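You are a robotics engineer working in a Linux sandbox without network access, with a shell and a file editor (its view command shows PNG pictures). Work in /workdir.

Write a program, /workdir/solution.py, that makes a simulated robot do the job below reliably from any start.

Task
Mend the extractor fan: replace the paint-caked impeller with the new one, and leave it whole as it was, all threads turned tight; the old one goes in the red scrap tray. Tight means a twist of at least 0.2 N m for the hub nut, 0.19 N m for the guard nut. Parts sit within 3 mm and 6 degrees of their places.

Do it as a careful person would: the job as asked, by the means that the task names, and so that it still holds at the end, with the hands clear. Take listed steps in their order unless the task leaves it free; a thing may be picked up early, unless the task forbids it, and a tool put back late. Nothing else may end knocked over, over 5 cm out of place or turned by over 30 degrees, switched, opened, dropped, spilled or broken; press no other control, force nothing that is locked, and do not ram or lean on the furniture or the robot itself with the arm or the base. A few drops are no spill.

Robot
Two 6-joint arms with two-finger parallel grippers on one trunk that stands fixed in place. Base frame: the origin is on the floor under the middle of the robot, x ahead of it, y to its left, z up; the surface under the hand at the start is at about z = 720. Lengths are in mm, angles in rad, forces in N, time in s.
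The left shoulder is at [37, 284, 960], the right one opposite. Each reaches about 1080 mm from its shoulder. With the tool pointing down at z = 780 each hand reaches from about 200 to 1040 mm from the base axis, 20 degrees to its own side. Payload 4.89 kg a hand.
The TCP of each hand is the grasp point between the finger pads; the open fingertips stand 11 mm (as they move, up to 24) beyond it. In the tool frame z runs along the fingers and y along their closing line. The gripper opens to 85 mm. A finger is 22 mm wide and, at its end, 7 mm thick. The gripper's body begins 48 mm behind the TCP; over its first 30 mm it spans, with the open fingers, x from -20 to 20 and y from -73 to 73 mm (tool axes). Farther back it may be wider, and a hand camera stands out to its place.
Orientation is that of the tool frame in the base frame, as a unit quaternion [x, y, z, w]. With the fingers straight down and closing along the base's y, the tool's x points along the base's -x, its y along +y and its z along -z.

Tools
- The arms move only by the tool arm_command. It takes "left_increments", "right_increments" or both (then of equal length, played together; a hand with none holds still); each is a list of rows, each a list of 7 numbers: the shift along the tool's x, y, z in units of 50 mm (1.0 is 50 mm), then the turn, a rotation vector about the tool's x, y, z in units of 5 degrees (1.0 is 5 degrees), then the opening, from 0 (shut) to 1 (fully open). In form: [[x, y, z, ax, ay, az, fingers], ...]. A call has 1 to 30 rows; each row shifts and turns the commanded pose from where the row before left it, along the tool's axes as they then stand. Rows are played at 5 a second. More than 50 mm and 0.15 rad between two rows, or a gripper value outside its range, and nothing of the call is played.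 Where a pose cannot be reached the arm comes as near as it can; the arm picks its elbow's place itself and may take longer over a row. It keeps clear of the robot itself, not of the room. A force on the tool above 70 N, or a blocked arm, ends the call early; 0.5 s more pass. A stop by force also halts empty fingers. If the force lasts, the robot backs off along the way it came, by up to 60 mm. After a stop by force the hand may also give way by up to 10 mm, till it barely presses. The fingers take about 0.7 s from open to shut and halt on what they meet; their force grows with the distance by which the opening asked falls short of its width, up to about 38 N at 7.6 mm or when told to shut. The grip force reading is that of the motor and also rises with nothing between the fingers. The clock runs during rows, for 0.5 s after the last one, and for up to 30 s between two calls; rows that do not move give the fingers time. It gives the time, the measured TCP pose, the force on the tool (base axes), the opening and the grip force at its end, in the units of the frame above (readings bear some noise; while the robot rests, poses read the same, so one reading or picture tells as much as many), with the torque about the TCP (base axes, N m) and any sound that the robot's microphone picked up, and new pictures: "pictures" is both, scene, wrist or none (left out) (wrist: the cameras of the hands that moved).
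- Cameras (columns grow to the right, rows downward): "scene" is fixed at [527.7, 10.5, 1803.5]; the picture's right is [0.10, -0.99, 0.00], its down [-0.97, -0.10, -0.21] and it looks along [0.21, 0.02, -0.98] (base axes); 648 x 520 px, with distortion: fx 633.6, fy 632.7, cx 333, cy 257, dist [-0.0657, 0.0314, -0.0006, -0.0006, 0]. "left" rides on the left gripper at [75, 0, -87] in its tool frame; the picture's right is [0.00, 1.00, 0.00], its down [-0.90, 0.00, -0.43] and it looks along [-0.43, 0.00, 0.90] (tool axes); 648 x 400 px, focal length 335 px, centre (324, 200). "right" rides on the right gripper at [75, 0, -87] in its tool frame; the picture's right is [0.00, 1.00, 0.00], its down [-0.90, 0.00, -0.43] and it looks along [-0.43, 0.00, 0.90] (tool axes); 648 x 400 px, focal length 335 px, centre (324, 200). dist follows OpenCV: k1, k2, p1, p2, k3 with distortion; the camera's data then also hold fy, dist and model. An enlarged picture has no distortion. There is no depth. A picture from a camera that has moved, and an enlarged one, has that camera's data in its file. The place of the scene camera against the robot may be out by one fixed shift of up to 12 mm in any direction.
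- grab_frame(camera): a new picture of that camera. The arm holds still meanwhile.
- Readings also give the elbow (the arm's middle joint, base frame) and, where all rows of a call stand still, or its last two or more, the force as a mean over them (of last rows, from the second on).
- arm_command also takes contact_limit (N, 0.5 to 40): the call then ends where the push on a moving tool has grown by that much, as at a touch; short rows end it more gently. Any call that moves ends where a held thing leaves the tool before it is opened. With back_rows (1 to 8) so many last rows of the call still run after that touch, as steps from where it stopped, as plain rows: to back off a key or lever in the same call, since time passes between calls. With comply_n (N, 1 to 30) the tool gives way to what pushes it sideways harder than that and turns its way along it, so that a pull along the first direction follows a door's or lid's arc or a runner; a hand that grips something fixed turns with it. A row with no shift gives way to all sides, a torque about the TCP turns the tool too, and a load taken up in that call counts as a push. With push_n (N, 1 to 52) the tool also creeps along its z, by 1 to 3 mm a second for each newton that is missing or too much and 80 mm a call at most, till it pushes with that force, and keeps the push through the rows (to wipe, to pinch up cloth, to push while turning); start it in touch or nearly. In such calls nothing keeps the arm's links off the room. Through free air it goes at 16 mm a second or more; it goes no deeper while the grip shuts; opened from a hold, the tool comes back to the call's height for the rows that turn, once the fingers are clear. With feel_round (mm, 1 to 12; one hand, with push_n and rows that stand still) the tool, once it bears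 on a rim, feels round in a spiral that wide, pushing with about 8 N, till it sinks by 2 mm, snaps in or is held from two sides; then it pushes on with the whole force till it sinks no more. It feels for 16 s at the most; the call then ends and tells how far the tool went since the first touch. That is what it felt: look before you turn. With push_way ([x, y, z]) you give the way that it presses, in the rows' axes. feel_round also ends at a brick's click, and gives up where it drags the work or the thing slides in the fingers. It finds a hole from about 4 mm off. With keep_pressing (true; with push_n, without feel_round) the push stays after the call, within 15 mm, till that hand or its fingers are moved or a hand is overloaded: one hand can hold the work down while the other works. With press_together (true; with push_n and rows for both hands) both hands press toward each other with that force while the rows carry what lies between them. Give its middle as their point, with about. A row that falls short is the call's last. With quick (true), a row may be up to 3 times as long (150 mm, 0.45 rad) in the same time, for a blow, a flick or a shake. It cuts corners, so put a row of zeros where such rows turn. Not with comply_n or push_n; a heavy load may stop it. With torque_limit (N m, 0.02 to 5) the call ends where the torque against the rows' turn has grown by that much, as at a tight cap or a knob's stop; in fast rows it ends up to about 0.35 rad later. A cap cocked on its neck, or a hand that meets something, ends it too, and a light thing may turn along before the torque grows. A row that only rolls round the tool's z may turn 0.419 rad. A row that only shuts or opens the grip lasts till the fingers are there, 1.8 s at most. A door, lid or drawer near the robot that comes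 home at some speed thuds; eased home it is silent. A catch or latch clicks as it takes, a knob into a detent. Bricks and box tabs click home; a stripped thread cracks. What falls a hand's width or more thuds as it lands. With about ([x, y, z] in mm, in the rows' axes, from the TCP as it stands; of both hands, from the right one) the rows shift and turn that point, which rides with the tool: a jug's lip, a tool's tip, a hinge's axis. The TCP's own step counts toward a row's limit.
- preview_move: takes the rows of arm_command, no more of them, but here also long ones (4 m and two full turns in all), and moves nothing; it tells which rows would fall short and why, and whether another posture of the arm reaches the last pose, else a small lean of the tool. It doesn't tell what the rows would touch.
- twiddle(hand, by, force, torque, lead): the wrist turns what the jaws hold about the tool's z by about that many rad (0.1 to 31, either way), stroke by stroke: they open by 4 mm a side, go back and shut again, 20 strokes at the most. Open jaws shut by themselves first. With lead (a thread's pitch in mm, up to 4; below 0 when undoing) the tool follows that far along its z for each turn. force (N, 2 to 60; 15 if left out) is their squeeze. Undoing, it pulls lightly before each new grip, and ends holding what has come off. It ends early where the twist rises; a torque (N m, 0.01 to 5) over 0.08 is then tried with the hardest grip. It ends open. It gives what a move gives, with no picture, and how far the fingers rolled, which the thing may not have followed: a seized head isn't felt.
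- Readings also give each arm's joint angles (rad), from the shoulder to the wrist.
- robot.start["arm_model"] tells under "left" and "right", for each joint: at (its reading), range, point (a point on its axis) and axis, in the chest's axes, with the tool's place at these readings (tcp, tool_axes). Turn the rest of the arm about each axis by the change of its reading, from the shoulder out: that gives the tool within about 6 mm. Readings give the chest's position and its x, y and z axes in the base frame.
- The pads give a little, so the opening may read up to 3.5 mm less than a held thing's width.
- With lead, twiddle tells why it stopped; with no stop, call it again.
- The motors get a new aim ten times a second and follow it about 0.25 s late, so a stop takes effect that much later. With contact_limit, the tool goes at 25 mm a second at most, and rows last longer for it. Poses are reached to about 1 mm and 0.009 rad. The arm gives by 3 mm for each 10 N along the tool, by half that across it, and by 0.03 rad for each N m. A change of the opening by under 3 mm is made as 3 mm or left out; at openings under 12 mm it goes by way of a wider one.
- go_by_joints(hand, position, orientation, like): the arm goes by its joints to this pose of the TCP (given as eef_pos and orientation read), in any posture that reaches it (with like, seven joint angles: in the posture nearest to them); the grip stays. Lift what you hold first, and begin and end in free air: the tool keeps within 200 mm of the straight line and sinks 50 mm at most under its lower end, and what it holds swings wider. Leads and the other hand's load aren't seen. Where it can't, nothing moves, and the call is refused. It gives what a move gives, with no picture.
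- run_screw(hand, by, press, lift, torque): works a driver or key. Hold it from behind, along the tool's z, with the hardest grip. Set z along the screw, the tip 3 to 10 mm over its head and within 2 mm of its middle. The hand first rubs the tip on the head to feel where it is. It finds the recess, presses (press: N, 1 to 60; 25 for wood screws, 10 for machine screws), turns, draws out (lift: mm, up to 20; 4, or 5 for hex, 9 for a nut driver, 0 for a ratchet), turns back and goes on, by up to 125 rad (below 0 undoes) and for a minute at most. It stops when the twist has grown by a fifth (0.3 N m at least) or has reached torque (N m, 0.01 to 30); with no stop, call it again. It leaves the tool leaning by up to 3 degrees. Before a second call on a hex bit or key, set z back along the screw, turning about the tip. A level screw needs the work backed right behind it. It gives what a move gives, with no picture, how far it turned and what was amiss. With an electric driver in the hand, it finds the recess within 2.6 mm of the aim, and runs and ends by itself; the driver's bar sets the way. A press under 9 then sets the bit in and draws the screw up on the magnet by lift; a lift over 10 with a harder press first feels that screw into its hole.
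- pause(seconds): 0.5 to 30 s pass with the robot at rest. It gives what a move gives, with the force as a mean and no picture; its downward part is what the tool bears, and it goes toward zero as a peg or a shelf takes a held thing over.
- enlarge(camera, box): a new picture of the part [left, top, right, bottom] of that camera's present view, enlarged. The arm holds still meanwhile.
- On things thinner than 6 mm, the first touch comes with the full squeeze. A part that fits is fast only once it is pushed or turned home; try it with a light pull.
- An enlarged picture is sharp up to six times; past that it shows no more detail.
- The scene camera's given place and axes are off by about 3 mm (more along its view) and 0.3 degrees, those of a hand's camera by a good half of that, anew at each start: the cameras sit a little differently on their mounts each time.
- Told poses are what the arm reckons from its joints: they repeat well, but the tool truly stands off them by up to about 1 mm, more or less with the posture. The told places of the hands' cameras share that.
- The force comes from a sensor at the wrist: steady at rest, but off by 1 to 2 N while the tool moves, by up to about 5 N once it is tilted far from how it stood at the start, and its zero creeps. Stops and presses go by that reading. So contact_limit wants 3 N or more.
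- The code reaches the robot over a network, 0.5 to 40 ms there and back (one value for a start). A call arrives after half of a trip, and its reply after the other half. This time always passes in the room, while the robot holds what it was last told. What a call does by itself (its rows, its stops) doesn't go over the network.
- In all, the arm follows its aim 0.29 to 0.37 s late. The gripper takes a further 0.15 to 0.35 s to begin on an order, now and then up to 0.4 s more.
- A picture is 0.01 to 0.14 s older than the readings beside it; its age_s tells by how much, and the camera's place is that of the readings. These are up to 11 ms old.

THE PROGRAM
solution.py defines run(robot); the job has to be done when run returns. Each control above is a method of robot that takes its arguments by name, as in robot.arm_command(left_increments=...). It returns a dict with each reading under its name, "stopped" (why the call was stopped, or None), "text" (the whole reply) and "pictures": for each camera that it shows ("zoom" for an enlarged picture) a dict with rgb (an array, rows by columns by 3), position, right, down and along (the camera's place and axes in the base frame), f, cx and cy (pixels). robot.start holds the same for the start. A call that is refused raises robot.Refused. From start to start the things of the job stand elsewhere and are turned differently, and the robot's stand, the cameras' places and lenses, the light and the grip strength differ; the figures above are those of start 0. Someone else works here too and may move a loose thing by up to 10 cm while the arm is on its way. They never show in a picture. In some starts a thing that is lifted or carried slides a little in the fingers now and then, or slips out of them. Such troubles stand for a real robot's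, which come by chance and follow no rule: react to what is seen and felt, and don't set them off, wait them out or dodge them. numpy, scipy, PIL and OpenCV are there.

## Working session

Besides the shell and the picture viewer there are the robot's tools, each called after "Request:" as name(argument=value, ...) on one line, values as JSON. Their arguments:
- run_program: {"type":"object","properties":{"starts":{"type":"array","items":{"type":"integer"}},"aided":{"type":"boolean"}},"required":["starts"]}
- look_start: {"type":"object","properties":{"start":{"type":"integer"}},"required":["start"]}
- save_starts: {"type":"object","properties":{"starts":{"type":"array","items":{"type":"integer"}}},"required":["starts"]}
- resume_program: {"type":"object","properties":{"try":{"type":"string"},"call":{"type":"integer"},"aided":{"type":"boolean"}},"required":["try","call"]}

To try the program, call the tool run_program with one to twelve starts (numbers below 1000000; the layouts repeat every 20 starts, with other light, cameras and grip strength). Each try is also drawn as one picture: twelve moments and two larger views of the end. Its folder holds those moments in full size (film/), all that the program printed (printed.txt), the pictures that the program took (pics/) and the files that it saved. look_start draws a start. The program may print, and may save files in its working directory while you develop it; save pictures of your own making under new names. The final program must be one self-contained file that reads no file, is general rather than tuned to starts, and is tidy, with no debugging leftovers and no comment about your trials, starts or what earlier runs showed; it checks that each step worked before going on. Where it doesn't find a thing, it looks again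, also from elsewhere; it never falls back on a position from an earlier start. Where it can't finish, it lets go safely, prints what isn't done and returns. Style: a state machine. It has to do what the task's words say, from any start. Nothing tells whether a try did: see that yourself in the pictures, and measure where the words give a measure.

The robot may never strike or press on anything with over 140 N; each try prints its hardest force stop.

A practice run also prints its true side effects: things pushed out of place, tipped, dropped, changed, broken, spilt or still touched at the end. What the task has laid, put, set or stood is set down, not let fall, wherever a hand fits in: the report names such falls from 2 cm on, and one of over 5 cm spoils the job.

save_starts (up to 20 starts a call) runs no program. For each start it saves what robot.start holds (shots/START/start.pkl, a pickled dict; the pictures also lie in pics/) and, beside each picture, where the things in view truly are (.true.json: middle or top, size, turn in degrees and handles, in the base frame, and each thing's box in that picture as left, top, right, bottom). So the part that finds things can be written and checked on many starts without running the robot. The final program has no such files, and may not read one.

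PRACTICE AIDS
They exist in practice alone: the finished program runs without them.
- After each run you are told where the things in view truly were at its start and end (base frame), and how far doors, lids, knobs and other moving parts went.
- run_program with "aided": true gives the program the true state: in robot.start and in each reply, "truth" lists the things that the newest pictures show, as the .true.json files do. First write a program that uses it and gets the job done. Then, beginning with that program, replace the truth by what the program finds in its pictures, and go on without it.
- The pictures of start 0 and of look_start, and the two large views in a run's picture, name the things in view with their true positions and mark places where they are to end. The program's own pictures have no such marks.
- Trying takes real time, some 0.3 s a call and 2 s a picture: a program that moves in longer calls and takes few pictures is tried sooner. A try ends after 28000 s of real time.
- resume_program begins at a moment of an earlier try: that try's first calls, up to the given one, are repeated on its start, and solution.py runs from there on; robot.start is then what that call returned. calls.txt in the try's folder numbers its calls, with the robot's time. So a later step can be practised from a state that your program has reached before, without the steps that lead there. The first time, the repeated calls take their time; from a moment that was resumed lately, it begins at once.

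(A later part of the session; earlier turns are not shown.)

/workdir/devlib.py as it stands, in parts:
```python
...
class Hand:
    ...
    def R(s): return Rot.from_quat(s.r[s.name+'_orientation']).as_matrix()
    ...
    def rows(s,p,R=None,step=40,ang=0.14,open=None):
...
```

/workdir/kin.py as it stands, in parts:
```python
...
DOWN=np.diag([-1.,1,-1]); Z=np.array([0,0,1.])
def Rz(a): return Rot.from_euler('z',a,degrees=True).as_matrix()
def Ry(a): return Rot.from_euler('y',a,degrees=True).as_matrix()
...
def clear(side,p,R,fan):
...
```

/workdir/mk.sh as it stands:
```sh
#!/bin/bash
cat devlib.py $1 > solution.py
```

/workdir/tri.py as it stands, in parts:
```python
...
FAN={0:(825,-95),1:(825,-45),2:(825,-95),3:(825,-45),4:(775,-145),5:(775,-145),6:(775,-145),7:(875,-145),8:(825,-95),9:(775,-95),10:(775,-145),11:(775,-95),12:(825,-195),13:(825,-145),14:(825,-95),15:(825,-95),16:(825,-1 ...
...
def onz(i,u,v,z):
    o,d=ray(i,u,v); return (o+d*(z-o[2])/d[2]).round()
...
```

Request:
resume_program(try="014_start4", call=226, aided=true)

```text
start 4: the program ran to its end; ended at 948 s after 107 calls; force stops 0; side effects: fan guard is still touched; picture: runs/015_start4/film.png
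truly, at the start (base frame, mm): new impeller middle [632.0, 289.0, 740.0], turned -125.0 degrees; fan guard middle [775.0, -145.0, 811.0], turned -90.0 degrees; hub nut middle [775.0, -145.0, 788.0], turned -90.0 degrees; guard nut middle [775.0, -59.0, 813.0], turned -90.0 degrees; guard nut middle [775.0, -231.0, 813.0], turned -90.0 degrees; paint-caked impeller middle [775.0, -148.0, 768.0], turned -90.0 degrees; fan scrap top [853.0, 201.0, 732.0], turned -90.0 degrees; fan housing middle [775.0, -145.0, 770.0], turned -90.0 degrees; extractor fan board middle [775.0, -145.0, 724.0], turned -90.0 degrees
truly, at the end (base frame, mm): new impeller middle [632.0, 289.0, 740.0], turned -125.0 degrees; fan guard middle [772.0, -147.0, 830.0], turned -88.0 degrees; hub nut middle [775.0, -145.0, 788.0], turned -118.0 degrees; guard nut middle [651.0, -85.0, 736.0], turned -91.0 degrees; guard nut middle [650.0, -205.0, 736.0], turned -90.0 degrees; paint-caked impeller middle [772.0, -146.0, 768.0], turned -174.0 degrees; fan scrap top [853.0, 201.0, 732.0], turned -90.0 degrees; fan housing middle [775.0, -145.0, 770.0], turned -90.0 degrees; extractor fan board middle [775.0, -145.0, 724.0], turned -90.0 degrees; leaflet middle [1082.0, -218.0, 853.0], turned -88.0 degrees; red scrap tray middle [853.0, 201.0, 743.0], turned -90.0 degrees
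 [  0.2   1.3 847.7] -> [  0.    0.9 832.9] [0.1, -0.4, 1.0] [0.16, 0.0, -0.16]
trial 0 -2 0 (2, np.float64(0.51), np.float64(0.28)) [  0.3  -2.1 847.4] -> [ -0.3  -2.2 842.3] [0.4, 0.1, 1.2] [0.17, 0.04, 0.03]
trial 0 0 0.6 (2, np.float64(1.12), np.float64(0.34)) [ -0.5   0.  848. ] -> [ -0.5   0.1 842.7] [0.0, -0.4, 1.3] [-0.17, 0.0, -0.01]
trial 0 0 -0.6 (2, np.float64(0.51), np.float64(0.14)) [  0.5   0.1 847. ] -> [  0.3   0.3 832.9] [0.3, -0.3, 0.9] [0.08, 0.01, 0.0]
trial 0 0 1 (2, np.float64(0.66), np.float64(0.33)) [ -0.2  -0.2 847.6] -> [ -0.3  -0.2 842.4] [0.4, 0.1, 1.2] [0.03, 0.03, 0.0]
trial 0 0 -1 (2, np.float64(0.54), np.float64(0.15)) [  0.5   0.  846.8] -> [  0.2   0.2 833. ] [0.2, 0.1, 1.6] [-0.07, 0.05, -0.01]
trial 2 1.5 0.3 (2, np.float64(0.52), np.float64(0.04)) [  1.9   1.6 846.5] -> [  2.4   1.2 842.1] [0.5, -0.4, 0.8] [-0.04, 0.0, 0.02]
feel t=911.7/126 p [776.6, -143.0, 835.1] rv [-2.29  0.69 -1.72] F [0.1, 0.2, 0.2] T [0.03, 0.02, -0.05] gap 39.9 gf 40.9 j6 0.236 stop stopped in row 5 (right hand): it sank and bears again, or is held fro
     ['the right tool went since the first touch: [-0.6, 0.6, -6.8]']
      T fan guard [776.0, -144.0, 814.0] -90.0 2 [800.0, 827.0]
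      T fan housing [775.0, -145.0, 770.0] -90.0 0 [728.0, 811.0]
trial -2 1.5 -0.6 (2, np.float64(0.79), np.float64(0.27)) [ -1.3   1.3 847.3] -> [ -1.8   0.6 840.6] [0.2, -0.5, 0.6] [0.05, 0.03, 0.01]
feel t=925.8/141 p [771.1, -147.3, 836.8] rv [ 2.52 -0.46 -0.69] F [0.8, 2.2, -0.1] T [-0.07, 0.11, -0.02] gap 39.9 gf 40.5 j6 0.188 stop stopped in row 5 (right hand): it sank and bears again, or is held fro
     ['the right tool went since the first touch: [-2.1, -2.9, -3.0]']
      T fan guard [771.0, -147.0, 816.0] -88.0 3 [801.0, 831.0]
      T fan housing [775.0, -145.0, 770.0] -90.0 0 [728.0, 811.0]
trial 0 0 1.3 (2, np.float64(0.36), np.float64(0.31)) [  0.3  -0.2 847. ] -> [  0.5  -0.2 841.9] [0.4, -0.1, 1.7] [-0.17, 0.01, 0.02]
feel t=946.4/164 p [771.9, -148.0, 835.9] rv [ 4.81 -0.11 -1.72] F [0.8, 0.9, 1.1] T [0.02, -0.01, 0.0] gap 39.9 gf 40.3 j6 0.192 stop stopped in row 5 (right hand): it sank and bears again, or is held fro
     ['the right tool went since the first touch: [-3.8, -2.9, -5.4]']
      T fan guard [772.0, -147.0, 816.0] -88.0 3 [802.0, 830.0]
      T fan housing [775.0, -145.0, 770.0] -90.0 0 [728.0, 811.0]
      T fan guard [772.0, -147.0, 830.0] -88.0 3 [816.0, 844.0]
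      T fan housing [775.0, -145.0, 770.0] -90.0 0 [728.0, 811.0]
```

```bash
cd /workdir; head -14 runs/015_start4/printed.txt | sed 's/np.float64//g' | cut -c1-150
```

```text
(2, (0.91), (0.47))
a2 [471, 206, 589, 279] 5.48 times; it has an f, cx and cy of its own
a3 [53, 203, 171, 276] 5.48 times; it has an f, cx and cy of its own
trial 0 0 0 (2, (0.57), (0.0)) [  0.2   0.5 846.8] -> [  0.    0.6 833.2] [-0.4, 0.3, -0.3] [-0.02, -0.06, 0.01]
trial 0.8 0 0 (2, (0.66), (0.28)) [  1.4   0.2 847.2] -> [  1.6   0.3 842.4] [0.2, 0.0, -0.1] [-0.03, 0.03, -0.01]
trial -0.8 0 0 (2, (0.49), (0.2)) [ -0.6  -0.2 846.6] -> [ -0.5  -0.3 833.5] [0.1, 0.2, 1.1] [-0.09, -0.06, 0.01]
trial 1.4 0 0 (2, (1.2), (0.41)) [  1.8  -0.8 846.2] -> [  1.5  -0.8 842.8] [-0.3, 0.0, 2.3] [-0.2, -0.02, -0.01]
trial -1.4 0 0 (2, (0.73), (0.26)) [ -2.   -0.4 846.9] -> [ -1.6  -0.1 842.6] [0.1, 0.1, 1.0] [0.11, 0.01, 0.01]
trial 2 0 0 (2, (0.33), (0.2)) [  2.3  -0.1 846.9] -> [  2.7  -0.2 842.8] [-0.1, -0.1, 1.2] [-0.08, -0.02, 0.02]
trial -2 0 0 (2, (0.36), (0.26)) [ -2.3   0.  846.8] -> [ -2.3  -0.3 842.9] [0.1, -0.1, 1.7] [-0.12, 0.0, -0.02]
trial 0 0.8 0 (2, (0.71), (0.41)) [ -0.7   0.9 847.1] -> [  0.2   1.  833.4] [0.0, -0.5, 1.4] [-0.16, -0.06, 0.05]
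trial 0 -0.8 0 (2, (0.62), (0.2)) [  0.5  -0.5 846.8] -> [  0.1  -0.7 833.4] [-0.2, 0.2, 1.7] [-0.11, -0.05, -0.02]
trial 0 1.4 0 (1, (0.14), (0.16)) [  0.1   1.4 847.1] -> [ -0.5   0.9 833.5] [0.1, -0.1, 0.3] [-0.06, -0.12, 0.02]
trial 0 -1.4 0 (0, (0.33), (0.16)) [  0.3  -1.3 846.9] -> [  0.1  -0.7 833.2] [-0.9, 0.9, 1.7] [0.09, 0.0, -0.06]
```

```bash
cd /workdir; cat > e9.py <<'EOF'
def run(robot):
    C=np.array([775.,-145,0])
    h=Hand(robot,'right'); S={'p':h.p,'R':h.R}
    def do(rows,tag,**k):
        for r in rows:
            S['p']=S['p']+S['R']@np.array(r[:3])*50; S['R']=S['R']@Rot.from_rotvec(np.radians(np.array(r[3:6])*5)).as_matrix()
        h.r=robot.arm_command(right_increments=[[float(x) for x in r] for r in rows],pictures='none',**k)
        print(tag,h.p-S['p'],np.degrees(Rot.from_matrix(h.R@S['R'].T).as_rotvec()))
    do(h.rows(C+900*Z),'long')
    Z0=[0,0,0,0,0,0,1]
    do([Z0]*3,'wait')
    rng=np.random.default_rng(0)
    for mm,deg in [(3,0),(3,1.5),(10,0),(10,5),(1.6,.8),(30,0),(0,8)]:
        for k in range(6):
            s=(-1)**k
            do([[0,0,s*mm/50,0,0,s*deg/5,1]],f'z{mm} a{deg} {s}')
    for k in range(6):
        d=rng.normal(size=3); d*=4/np.linalg.norm(d); a=rng.normal(size=3); a*=2/np.linalg.norm(a)
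        do([[*d/50,*a/5,1],[*-d/50,*-a/5,1]],'jog'); 
    for k in range(4):
        d=rng.normal(size=3); d*=4/np.linalg.norm(d); a=rng.normal(size=3); a*=2/np.linalg.norm(a)
        do([[*d/50,*a/5,1],Z0,[*-d/50,*-a/5,1],Z0,Z0],'jogw'); 
EOF
./mk.sh e9.py
```

```text
(no output)
```

Request:
run_program(starts=[4])

```text
start 4: the program ran to its end; ended at 55 s after 54 calls; force stops 0; side effects: none; picture: runs/016_start4/film.png
truly, at the start (base frame, mm): new impeller middle [632.0, 289.0, 740.0], turned -125.0 degrees; fan guard middle [775.0, -145.0, 811.0], turned -90.0 degrees; hub nut middle [775.0, -145.0, 788.0], turned -90.0 degrees; guard nut middle [775.0, -59.0, 813.0], turned -90.0 degrees; guard nut middle [775.0, -231.0, 813.0], turned -90.0 degrees; paint-caked impeller middle [775.0, -148.0, 768.0], turned -90.0 degrees; fan scrap top [853.0, 201.0, 732.0], turned -90.0 degrees; fan housing middle [775.0, -145.0, 770.0], turned -90.0 degrees; extractor fan board middle [775.0, -145.0, 724.0], turned -90.0 degrees
truly, at the end (base frame, mm): new impeller middle [632.0, 289.0, 740.0], turned -125.0 degrees; fan guard middle [775.0, -145.0, 811.0], turned -90.0 degrees; hub nut middle [775.0, -145.0, 788.0], turned -90.0 degrees; guard nut middle [775.0, -59.0, 813.0], turned -90.0 degrees; guard nut middle [775.0, -231.0, 813.0], turned -90.0 degrees; paint-caked impeller middle [775.0, -148.0, 768.0], turned -90.0 degrees; fan scrap top [853.0, 201.0, 732.0], turned -90.0 degrees; fan housing middle [775.0, -145.0, 770.0], turned -90.0 degrees; extractor fan board middle [775.0, -145.0, 724.0], turned -90.0 degrees; leaflet middle [1082.0, -218.0, 853.0], turned -88.0 degrees; red scrap tray middle [853.0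, 201.0, 743.0], turned -90.0 degrees
long [-0.3  0.4 -0.4] [-0.11  0.11  0.  ]
wait [-0.4  0.2 -0.2] [0. 0. 0.]
z3 a0 1 [-0.3  0.3 -0.4] [0. 0. 0.]
z3 a0 -1 [-0.4  0.2 -0.3] [0. 0. 0.]
z3 a0 1 [-0.3 -0.1 -0.5] [0. 0. 0.]
z3 a0 -1 [-0.5  0.3 -0.3] [0. 0. 0.]
z3 a0 1 [-0.2  0.3 -0.3] [0. 0. 0.]
z3 a0 -1 [-0.4  0.3 -0.3] [0. 0. 0.]
z3 a1.5 1 [-0.5  0.3 -0.4] [0.   0.   0.01]
z3 a1.5 -1 [-0.5  0.2 -0.3] [0. 0. 0.]
z3 a1.5 1 [-0.3  0.4 -0.4] [0.   0.   0.01]
z3 a1.5 -1 [-0.6  0.4 -0.6] [0. 0. 0.]
z3 a1.5 1 [-0.4  0.3 -0.7] [0.   0.   0.01]
z3 a1.5 -1 [-0.4  0.4 -0.5] [0. 0. 0.]
z10 a0 1 [-0.2  0.4 -0.1] [0. 0. 0.]
z10 a0 -1 [-0.4  0.4 -0.4] [0. 0. 0.]
z10 a0 1 [-0.4  0.5  0. ] [0. 0. 0.]
z10 a0 -1 [-0.7  0.4 -0.4] [0. 0. 0.]
z10 a0 1 [-0.3  0.3 -0.2] [0. 0. 0.]
z10 a0 -1 [-0.6  0.6 -0.4] [0. 0. 0.]
z10 a5 1 [-0.1  0.2 -0.2] [0.   0.   0.07]
z10 a5 -1 [-0.6  0.2 -0.4] [0.   0.   0.11]
z10 a5 1 [-0.2  0.2 -0.6] [ 0.    0.   -0.16]
z10 a5 -1 [-0.3  0.2 -0.1] [0. 0. 0.]
z10 a5 1 [-0.1  0.2 -0.3] [0.   0.   0.07]
z10 a5 -1 [-0.1  0.2 -0.1] [0. 0. 0.]
z1.6 a0.8 1 [-0.4  0.1 -0.3] [ 0.  0. -0.]
z1.6 a0.8 -1 [-0.4  0.3 -0.1] [0. 0. 0.]
z1.6 a0.8 1 [-0.5  0.6 -0.2] [ 0.  0. -0.]
z1.6 a0.8 -1 [-0.4  0.5 -0.1] [0. 0. 0.]
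z1.6 a0.8 1 [-0.3  0.5 -0.4] [ 0.  0. -0.]
z1.6 a0.8 -1 [-0.5  0.5 -0.1] [-0.   -0.11  0.  ]
z30 a0 1 [-0.2  0.5 -0.3] [0. 0. 0.]
z30 a0 -1 [-1.  -0.4 -0.4] [-0.   -0.11  0.  ]
z30 a0 1 [-0.5  0.2 -0.3] [0. 0. 0.]
z30 a0 -1 [-0.9 -0.3 -0.5] [-0.   -0.11  0.  ]
z30 a0 1 [-0.6 -0.  -0.4] [0. 0. 0.]
z30 a0 -1 [-0.7 -0.2 -0.4] [-0.   -0.11  0.  ]
z0 a8 1 [-0.6 -0.1 -0.3] [0.  0.  0.2]
z0 a8 -1 [-0.7 -0.1 -0.4] [0. 0. 0.]
z0 a8 1 [-0.7 -0.1 -0.4] [ 0.    0.   -0.26]
z0 a8 -1 [-0.7 -0.1 -0.4] [0. 0. 0.]
z0 a8 1 [-0.7 -0.1 -0.4] [ 0.    0.   -0.15]
z0 a8 -1 [-0.8 -0.  -0.4] [0. 0. 0.]
jog [-0.41 -0.31 -0.62] [ 0.23 -0.11  0.  ]
jog [-0.63  0.14 -0.49] [-0. -0.  0.]
jog [ 0.14 -0.07 -0.24] [-0.11  0.11 -0.11]
jog [ 0.26  0.06 -0.47] [ 0.11 -0.11 -0.11]
jog [-0.97  0.3  -0.71] [ 0.11 -0.   -0.11]
jog [-0.18 -0.15 -0.23] [-0.23  0.11  0.  ]
jogw [ 0.26 -0.17 -0.27] [-0.23  0.11  0.  ]
jogw [-0.6  -0.07 -0.29] [-0.23 -0.    0.11]
jogw [-0.36 -0.1  -0.02] [-0.    0.11  0.23]
jogw [-0.34  0.04 -0.04] [0.11 0.23 0.11]
```

```bash
cd /workdir; cat > k2.py <<'EOF'
from kin import *
import kin
from tri import onz
print('tray7',[onz(7,*uv,758) for uv in [(155,280),(255,266),(277,333),(184,362)]])
fans=sorted(set(FAN.values()))
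def cl(p,R,f):
    c=clear('left',p,R,f)[0]
    return 999 if c is None else c-10
for az,le in [(35,30),(20,35),(35,35),(50,35),(35,40)]:
    R=Rz(az)@Ry(-le)@DOWN
    print('az',az,'lean',le,'   y_rel 250 300 346 400 450 500 540')
    for xr in (-200,-100,-50,0,78,130,178):
        row=[];un=0
        for yr in (250,300,346,400,450,500,540):
            v=[min(cl([f[0]+xr,f[1]+yr,z],R,f) for z in (765,805)) for f in fans]; row.append(min(v)); un+=sum(x==999 for x in v)
        print('  ',xr,row,'unreach',un)
EOF
python3 k2.py
```

```text
tray7 [array([168., 201., 758.]), array([ 11., 115., 758.]), array([-83., 244., 758.]), array([ 36., 341., 758.])]
az 35 lean 30    y_rel 250 300 346 400 450 500 540
   -200 [186, 170, 165, 171, 144, 123, 110] unreach 0
   -100 [139, 111, 96, 96, 93, 53, 30] unreach 0
   -50 [127, 93, 72, 65, 73, 41, 11] unreach 0
   0 [111, 81, 57, 42, 45, 40, 4] unreach 0
   78 [89, 57, 29, 4, 2, 7, 2] unreach 0
   130 [81, 48, 18, -12, -18, -15, -12] unreach 1
   178 [74, 42, 12, -19, -26, -42, -54] unreach 7
az 20 lean 35    y_rel 250 300 346 400 450 500 540
   -200 [207, 197, 198, 177, 154, 140, 137] unreach 0
   -100 [153, 134, 127, 133, 95, 65, 54] unreach 0
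   -50 [135, 111, 100, 102, 74, 38, 23] unreach 0
   0 [115, 91, 75, 71, 69, 29, 0] unreach 0
   78 [89, 59, 37, 25, 30, 29, -3] unreach 0
   130 [76, 45, 19, 3, 5, 9, 7] unreach 0
   178 [68, 37, 10, -9, -14, -33, -27] unreach 2
az 35 lean 35    y_rel 250 300 346 400 450 500 540
   -200 [205, 188, 182, 183, 156, 138, 130] unreach 0
   -100 [158, 132, 117, 114, 112, 73, 51] unreach 0
   -50 [145, 114, 93, 85, 92, 57, 30] unreach 0
   0 [125, 97, 75, 60, 62, 46, 7] unreach 0
   78 [102, 71, 45, 21, 16, 22, 5] unreach 0
   130 [92, 60, 31, 3, -4, -1, 2] unreach 1
   178 [85, 53, 24, -5, -15, -32, -45] unreach 4
az 50 lean 35    y_rel 250 300 346 400 450 500 540
   -200 [199, 176, 163, 162, 156, 134, 118] unreach 0
   -100 [162, 128, 105, 92, 96, 84, 54] unreach 0
   -50 [149, 117, 88, 68, 68, 66, 32] unreach 0
   0 [131, 100, 73, 49, 41, 47, 12] unreach 0
   78 [112, 79, 50, 20, 2, 4, 8] unreach 0
   130 [102, 71, 41, 8, -15, -14, -20] unreach 3
   178 [101, 66, 36, 3, -20, -21, -45] unreach 12
az 35 lean 40    y_rel 250 300 346 400 450 500 540
   -200 [223, 206, 200, 195, 168, 150, 143] unreach 0
   -100 [178, 152, 138, 134, 130, 94, 72] unreach 0
   -50 [160, 135, 115, 106, 109, 67, 35] unreach 0
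   0 [139, 112, 92, 77, 75, 49, 10] unreach 0
   78 [115, 85, 59, 36, 30, 35, 7] unreach 0
   130 [102, 72, 44, 18, 9, 11, 11] unreach 0
   178 [95, 64, 36, 9, -2, -22, -37] unreach 4
```

```bash
cd /workdir; ls; cat devlib.py; cat mk.sh; cat mont.py; cat kin.py
```

```text
devlib.py
e1.py
e2.py
e3.py
e4.py
e5.py
e6.py
e7.py
e8.py
e9.py
k2.py
kin.py
mk.sh
mont.py
my
pics
runs
shots
solution.py
start0
tri.py
import numpy as np, cv2, pickle
from scipy.spatial.transform import Rotation as Rot
DOWN = np.diag([-1.,1,-1])
def Rz(a): return Rot.from_euler('z',a).as_matrix()
def Ry(a): return Rot.from_euler('y',a).as_matrix()
def Rx(a): return Rot.from_euler('x',a).as_matrix()
def down(yaw=0): return Rz(yaw)@DOWN
import time
T0=time.time()
np.set_printoptions(suppress=True,precision=2)
def show(tag, r, hand):
    print(tag, 't=%.1f/%.0f'%(r['clock'],time.time()-T0), 'p',r[hand+'_eef_pos'],'rv',np.round(np.degrees(Rot.from_matrix(Rot.from_quat(r[hand+'_orientation']).as_matrix()@DOWN.T).as_rotvec()),2),'F',r[hand+'_contact_force'],'T',r[hand+'_wrist_torque'],'gap',r[hand+'_finger_gap'],'gf',r[hand+'_grasp_force'],'j6',r[hand+'_joint angles'][-1],'stop',(r['stopped'] or '')[:70])
def extra(r):
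    return [l for l in r['text'].split('\n') if not l.startswith(('left_','right_','chest','clock','stopped','right joints allow','left joints allow'))]
class Hand:
    def __init__(s, robot, name):
        s.robot=robot; s.name=name; s.r=robot.start; s.open=min(1,s.r[name+'_finger_gap']/85)
    @property
    def p(s): return np.array(s.r[s.name+'_eef_pos'])
    @property
    def R(s): return Rot.from_quat(s.r[s.name+'_orientation']).as_matrix()
    def cmd(s, rows, tag='', **k):
        k.setdefault('pictures','none')
        s.r=s.robot.arm_command(**{s.name+'_increments':rows}, **k); s.open=rows[-1][6]
        show(tag,s.r,s.name); e=extra(s.r)
        if e: print('    ',e)
        return s.r
    def rows(s,p,R=None,step=40,ang=0.14,open=None):
        R0=s.R; R=R0 if R is None else R
        o=s.open if open is None else open
        d=np.array(p,float)-s.p; rv=Rot.from_matrix(R0.T@R).as_rotvec()
        n=max(1,int(np.ceil(max(np.linalg.norm(d)/step,np.linalg.norm(rv)/ang))))
        rows=[]
        for i in range(n):
            Ri=R0@Rot.from_rotvec(rv*i/n).as_matrix()
            rows.append([*map(float,Ri.T@d/n/50),*map(float,np.degrees(rv/n)/5),float(o)])
        return rows
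    def go(s,p,R=None,step=40,open=None,tag='go',**k):
        rows=s.rows(p,R,step,open=open)
        for i in range(0,len(rows),30):
            r=s.cmd(rows[i:i+30],tag,**k)
            if r['stopped']: break
        return r
    def grip(s,o,tag='grip'): return s.cmd([[0,0,0,0,0,0,float(o)]],tag)
    def call(s,fn,**k):
        s.r=getattr(s.robot,fn)(**k); show(fn,s.r,s.name); print('    ',extra(s.r)); return s.r
def save(n,r,c):
    p=r['pictures'][c]; cv2.imwrite(n+'.png',p['rgb'][:,:,::-1]); pickle.dump(p,open(n+'.pkl','wb')); return p
def proj(p,X):
    d=np.asarray(X,float)-p['position']
    return np.stack([d@p['right']/(d@p['along'])*p['f']+p['cx'], d@p['down']/(d@p['along'])*p['f']+p['cy']],-1)
def snap(h,n):
    r=h.robot.grab_frame(camera=h.name); return save(n,r,h.name)
def zoom(h,n,X,half):
    R=h.R; cam=dict(position=h.p+R@[75,0,-87],right=R@[0,1,0],down=R@[-.9026,0,-.4305],along=R@[-.4305,0,.9026],f=335.2,cx=324,cy=200)
    u,v=proj(cam,X); dist=(np.array(X)-cam['position'])@cam['along']; w=half/dist*335.2
    box=[int(max(0,u-w*1.62)),int(max(0,v-w)),int(min(648,u+w*1.62)),int(min(400,v+w))]
    r=h.robot.enlarge(camera=h.name,box=box); print(n,box,r['text']); return save(n,r,'zoom')
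def truth(robot,name):
    return [o for o in robot.start['truth'] if o['name']==name]
def look(h,X,R,dist):
    al=R@np.array([-.4305,0,.9026]); c=np.array(X)-al*dist
    return h.go(c-R@[75,0,-87],R)
def tr(r,*names):
    for o in r.get('truth') or []:
        if not names or any(n in o['name'] for n in names): print('      T',o['name'],o.get('centre'),o.get('yaw'),o.get('tilt'),o.get('foot_top_z'))
Z=np.array([0,0,1.])
def unscrew(h,N,ztcp,lead=-1.0):
    h.go(N+(ztcp+45)*Z,down(),open=0.5)
    h.go(N+ztcp*Z,down(),step=15,contact_limit=5)
    for i in range(6):
        r=h.call('twiddle',hand=h.name,by=-31,force=30,torque=1.0,lead=lead); tr(r,'nut')
        if r['stopped']: break
    h.open=0
def park(h,P,ztcp,o=0.5):
    h.go(P+h.p[2]*Z,down()); h.go(P+(ztcp+10)*Z,down(),step=25)
    h.go(P+(ztcp-6)*Z,step=2,contact_limit=4); h.grip(o); h.go(h.p+120*Z); tr(h.r)
def fine(h,p,R=None):
    for i in range(3):
        if i and np.linalg.norm(h.p-p)<0.3: break
        h.go(p,R,tag='fine')
def place(h,p,R):
    for i in range(3):
        rows=h.rows(np.array(p)+3*Z,R@Rz(np.radians(-1.5)))+[[0,0,3/50,0,0,.3,h.open]]
        h.r=h.robot.arm_command(**{h.name+'_increments':rows},pictures='none')
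        e=np.linalg.norm(h.p-p); a=np.degrees(Rot.from_matrix(h.R.T@R).magnitude())
        if e<.35 and a<.17: break
    return i,round(e,2),round(a,2)
#!/bin/bash
cat devlib.py $1 > solution.py
import sys,cv2,numpy as np
out=sys.argv[1]; cols=int(sys.argv[2]); fs=sys.argv[3:]
ims=[cv2.imread(f) for f in fs]
H=max(i.shape[0] for i in ims); W=max(i.shape[1] for i in ims)
res=[]
for f,i in zip(fs,ims):
    c=np.zeros((H,W,3),np.uint8); c[:i.shape[0],:i.shape[1]]=i; cv2.putText(c,f.split('/')[-1][:-4],(5,20),0,.6,(0,255,255),2); res.append(c)
while len(res)%cols: res.append(np.zeros_like(res[0]))
cv2.imwrite(out,np.vstack([np.hstack(res[i:i+cols]) for i in range(0,len(res),cols)]))
import numpy as np
from scipy.spatial.transform import Rotation as Rot
from tri import FAN
DOWN=np.diag([-1.,1,-1]); Z=np.array([0,0,1.])
def Rz(a): return Rot.from_euler('z',a,degrees=True).as_matrix()
def Ry(a): return Rot.from_euler('y',a,degrees=True).as_matrix()
def Rx(a): return Rot.from_euler('x',a,degrees=True).as_matrix()
def links(side,p,R):
    s=1 if side=='left' else -1
    p=np.array(p,float); B=np.array([60,420.*s,960]); z=R[:,2]
    w3=p-142*z
    d=w3-B; r=np.hypot(*d[:2]); az=np.arctan2(d[1],d[0])+s*np.arcsin(134/r)
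    f=np.array([np.cos(az),np.sin(az),0]); n=-s*np.array([-np.sin(az),np.cos(az),0])  # inward
    a=np.cross(n,z); a/=np.linalg.norm(a)
    if a@f<0 and abs(a@f)>1e-6: a=-a
    w2=w3-100*a-100*(-z)*0
    # the joint-5 axis is square to the tool's z
    return B,f,n,w3,w2,a
def caps(side,p,R):
    s=1 if side=='left' else -1
    p=np.array(p,float); B=np.array([60,420.*s,960]); z=R[:,2]
    w3=p-242*z
    d=w3-B; r=np.hypot(*d[:2]); az=np.arctan2(d[1],d[0])+s*np.arcsin(134/r)
    f=np.array([np.cos(az),np.sin(az),0]); n=-s*np.array([-np.sin(az),np.cos(az),0])
    a=np.cross(n,z); a/=np.linalg.norm(a)
    if a@f<0: a=-a
    w2=w3-100*a; w1=w2-127*n
    u,v=(w1-B)@f,(w1-B)[2]; L=np.hypot(u,v)
    if L>816.8: return None,L
    al=np.arccos((425**2+L*L-392**2)/(2*425*L)); th=np.arctan2(v,u)+al
    E=B+425*(np.cos(th)*f+np.sin(th)*Z)+7*n
    return {'elbow':(E+20*n,E+140*n,58),'fore':(E,w1,40),'w1':(w1-20*n,w1+120*n,44),'w2':(w2-15*a,w2+110*a,44),'w3':(w3-20*z,w3+100*z,44),'grip':(w3+100*z,p-60*z,60),'cam':(p+R@[75,0,-87],p+R@[40,0,-110],28)},L
def clear(side,p,R,fan):
    c,L=caps(side,p,R)
    if c is None: return None,L,None
    lo=np.array([fan[0]-141,fan[1]+507,1078]);hi=np.array([fan[0]+189,fan[1]+1000,1110])
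    boxes=[(lo,hi),(lo+[30,100,0],hi+[0,0,110]),(np.array([fan[0]-10,fan[1]+595,0]),np.array([fan[0]+50,fan[1]+640,1100]))]
    best=(1e9,None)
    for k,(a,b,r) in c.items():
        P=a+(b-a)*np.linspace(0,1,30)[:,None]
        for lo,hi in boxes:
            d=np.linalg.norm(np.maximum(0,np.maximum(lo-P,P-hi)),axis=1).min()-r
            if d<best[0]: best=(d,k)
    return round(best[0]),round(L),best[1]
NEW={0:(703,179),1:(708,250),2:(699,166),3:(647,290),4:(632,289),5:(630,143),6:(639,203),7:(685,230),8:(719,132),9:(589,271),10:(599,243),11:(614,248),12:(729,241),13:(689,272),14:(646,202),15:(702,300),16:(722,247),17:(695,90),18:(601,230),19:(672,168)}
if __name__=='__main__':
    print('hit',clear('left',[584.4,288.4,839.2],Ry(14.6)@DOWN,FAN[4]),caps('left',[584.4,288.4,839.2],Ry(14.6)@DOWN)[0]['fore'])
    print(caps('left',[581.2,197.8,989.5],DOWN)[0]['fore'])
    for name,R in [('vert',DOWN),('out20',Ry(-20)@DOWN),('out30',Ry(-30)@DOWN),('diag20',Rz(35)@Ry(-20)@DOWN),('diag30',Rz(35)@Ry(-30)@DOWN),('left20',Rx(20)@DOWN)]:
        print(name,R[:,2].round(2))
        for z in (768,810): print('  tray',z,[clear('left',[FAN[i][0]+78,FAN[i][1]+346,z],R,FAN[i])[0] for i in range(20)])
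        for z in (764,810,860): print('  new',z,[clear('left',[*NEW[i],z],R,FAN[i])[0] for i in range(20)])
```

```bash
cd /workdir; ls runs; ls shots/4 shots/4/pics; cat shots/4/pics/000_right.true.json | head -150; cat k2.py; cat tri.py | head -40
```

```text
002_start4
003_start4
004_start4
005_start4
006_start4
007_start4
008_start4
009_start4
010_start4
011_start4
012_start4
013_start4
014_start4
015_start4
016_start4
shots/4:
pics
start.pkl

shots/4/pics:
000_left.json
000_left.png
000_left.true.json
000_right.json
000_right.png
000_right.true.json
000_scene.json
000_scene.png
000_scene.true.json
{"time_s": 0.0, "things": [{"name": "new impeller", "centre": [632.0, 289.0, 740.0], "size": [118.0, 121.0, 24.0], "yaw": -125.0, "tilt": 10, "foot_top_z": [713.0, 766.0]}, {"name": "fan guard", "centre": [775.0, -145.0, 811.0], "size": [196.0, 148.0, 18.0], "yaw": -90.0, "tilt": 0, "foot_top_z": [802.0, 820.0], "box": [399, 183, 562, 280]}, {"name": "hub nut", "centre": [775.0, -145.0, 788.0], "size": [28.0, 28.0, 16.0], "yaw": -90.0, "tilt": 0, "foot_top_z": [780.0, 796.0], "box": [463, 222, 482, 236]}, {"name": "guard nut", "centre": [775.0, -59.0, 813.0], "size": [26.0, 26.0, 16.0], "yaw": -90.0, "tilt": 0, "foot_top_z": [805.0, 821.0], "box": [542, 233, 569, 255]}, {"name": "guard nut", "centre": [775.0, -231.0, 813.0], "size": [26.0, 26.0, 16.0], "yaw": -90.0, "tilt": 0, "foot_top_z": [805.0, 821.0], "box": [401, 233, 424, 255]}, {"name": "paint-caked impeller", "centre": [775.0, -148.0, 768.0], "size": [118.0, 121.0, 24.0], "yaw": -90.0, "tilt": 0, "foot_top_z": [756.0, 780.0], "box": [423, 188, 513, 255]}, {"name": "fan scrap", "top": [853.0, 201.0, 732.0], "size": [159.0, 159.0], "yaw": -90.0}, {"name": "fan housing", "centre": [775.0, -145.0, 770.0], "size": [200.0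, 160.0, 83.0], "yaw": -90.0, "tilt": 0, "foot_top_z": [728.0, 811.0], "box": [384, 157, 552, 279]}, {"name": "extractor fan board", "centre": [775.0, -145.0, 724.0], "size": [860.0, 330.0, 8.0], "yaw": -90.0, "tilt": 0, "foot_top_z": [720.0, 728.0], "box": [131, 90, 648, 298]}]}from kin import *
import kin
from tri import onz
print('tray7',[onz(7,*uv,758) for uv in [(155,280),(255,266),(277,333),(184,362)]])
fans=sorted(set(FAN.values()))
def cl(p,R,f):
    c=clear('left',p,R,f)[0]
    return 999 if c is None else c-10
for az,le in [(35,30),(20,35),(35,35),(50,35),(35,40)]:
    R=Rz(az)@Ry(-le)@DOWN
    print('az',az,'lean',le,'   y_rel 250 300 346 400 450 500 540')
    for xr in (-200,-100,-50,0,78,130,178):
        row=[];un=0
        for yr in (250,300,346,400,450,500,540):
            v=[min(cl([f[0]+xr,f[1]+yr,z],R,f) for z in (765,805)) for f in fans]; row.append(min(v)); un+=sum(x==999 for x in v)
        print('  ',xr,row,'unreach',un)
import pickle,cv2,numpy as np
FAN={0:(825,-95),1:(825,-45),2:(825,-95),3:(825,-45),4:(775,-145),5:(775,-145),6:(775,-145),7:(875,-145),8:(825,-95),9:(775,-95),10:(775,-145),11:(775,-95),12:(825,-195),13:(825,-145),14:(825,-95),15:(825,-95),16:(825,-145),17:(825,-195),18:(775,-145),19:(775,-145)}
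def ray(i,u,v):
    p=pickle.load(open(f'shots/{i}/start.pkl','rb'))['pictures']['scene']
    K=np.array([[p['f'],0,p['cx']],[0,p['fy'],p['cy']],[0,0,1]])
    x,y=cv2.undistortPoints(np.array([[[u,v]]],float),K,p['dist'])[0,0]
    d=p['right']*x+p['down']*y+p['along']; return p['position']-[*FAN[i],0], d/np.linalg.norm(d)
def tri(obs):
    A=0;b=0;rs=[ray(*o) for o in obs]
    for o,d in rs:
        M=np.eye(3)-np.outer(d,d);A=A+M;b=b+M@o
    X=np.linalg.solve(A,b); return X.round(), [round(float(np.linalg.norm(np.cross(X-o,d))),1) for o,d in rs]
def onz(i,u,v,z):
    o,d=ray(i,u,v); return (o+d*(z-o[2])/d[2]).round()
if __name__=='__main__':
    print('near',tri([(5,210,232),(10,262,352),(12,234,160),(13,225,255)]))
    print('far',tri([(4,190,28),(10,75,252),(15,322,45)]))
    print('table corners',onz(4,247,55,720),onz(4,68,377,720),onz(10,604,125,720),onz(12,624,226,720))
    print('leaflet',tri([(4,415,72),(5,62,118),(13,144,112)]),tri([(4,627,133),(5,240,47),(13,256,43)]),onz(4,382,197,720),onz(4,557,252,720))
    print('cabinet',tri([(10,80,130),(10,80,130),(4,0,0)]))
```

View /workdir/start0/pics/000_scene.png

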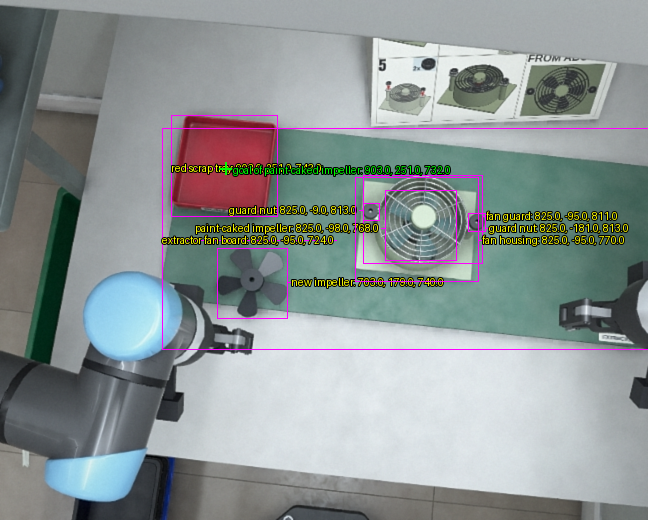

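```bash
cd /workdir; ls my runs/*/*.png | head -150; python3 mont.py my/m_r.png 3 shots/0/pics/000_right.png shots/1/pics/000_right.png shots/2/pics/000_right.png shots/0/pics/000_left.png shots/1/pics/000_left.png shots/2/pics/000_left.png
```

```text
runs/002_start4/fan.png
runs/002_start4/film.png
runs/002_start4/sheet.png
runs/003_start4/a1.png
runs/003_start4/a2.png
runs/003_start4/a3.png
runs/003_start4/b1.png
runs/003_start4/b2.png
runs/003_start4/b3.png
runs/003_start4/b4.png
runs/003_start4/c1.png
runs/003_start4/d1.png
runs/003_start4/d2.png
runs/003_start4/d3.png
runs/003_start4/film.png
runs/003_start4/n1.png
runs/003_start4/n2.png
runs/003_start4/n3.png
runs/003_start4/n4.png
runs/003_start4/n5.png
runs/003_start4/n6.png
runs/004_start4/a1.png
runs/004_start4/a2.png
runs/004_start4/film.png
runs/004_start4/s0.png
runs/004_start4/s1.png
runs/004_start4/s2.png
runs/004_start4/s3.png
runs/005_start4/a2.png
runs/005_start4/a3.png
runs/005_start4/a4.png
runs/005_start4/film.png
runs/006_start4/a1.png
runs/006_start4/a2.png
runs/006_start4/a3.png
runs/006_start4/a4.png
runs/006_start4/a5.png
runs/006_start4/b1.png
runs/006_start4/b2.png
runs/006_start4/b3.png
runs/006_start4/b4.png
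runs/006_start4/b5.png
runs/006_start4/b6.png
runs/006_start4/b7.png
runs/006_start4/film.png
runs/007_start4/a1.png
runs/007_start4/film.png
runs/008_start4/a0.png
runs/008_start4/a1.png
runs/008_start4/a2.png
runs/008_start4/a3.png
runs/008_start4/b1.png
runs/008_start4/b2.png
runs/008_start4/c1.png
runs/008_start4/c2.png
runs/008_start4/d1.png
runs/008_start4/d2.png
runs/008_start4/d3.png
runs/008_start4/d4.png
runs/008_start4/film.png
runs/008_start4/sc.png
runs/009_start4/a1.png
runs/009_start4/a2.png
runs/009_start4/a3.png
runs/009_start4/a4.png
runs/009_start4/film.png
runs/010_start4/film.png
runs/011_start4/film.png
runs/012_start4/film.png
runs/013_start4/a1.png
runs/013_start4/film.png
runs/014_start4/a1.png
runs/014_start4/a2.png
runs/014_start4/a3.png
runs/014_start4/film.png
runs/015_start4/a1.png
runs/015_start4/a2.png
runs/015_start4/a3.png
runs/015_start4/b1.png
runs/015_start4/film.png
runs/016_start4/film.png

my:
a.png
b.png
s10.png
s12.png
s13.png
s15.png
s4.png
s5.png
scenes0.png
scenes1.png
```

```bash
cd /workdir; python3 mont.py my/m1.png 3 runs/003_start4/{a1,a2,a3,b1,b2,b3,c1,d1,d2,n1,n2,n3}.png; python3 mont.py my/m2.png 3 runs/006_start4/{a1,a2,a3,a4,a5,b1,b2,b3,b4,b5,b6,b7}.png;  python3 mont.py my/m3.png 3 runs/008_start4/{a0,a1,a2,a3,b1,b2,c1,c2,d1,d2,d3,d4}.png
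```

```text
(no output)
```

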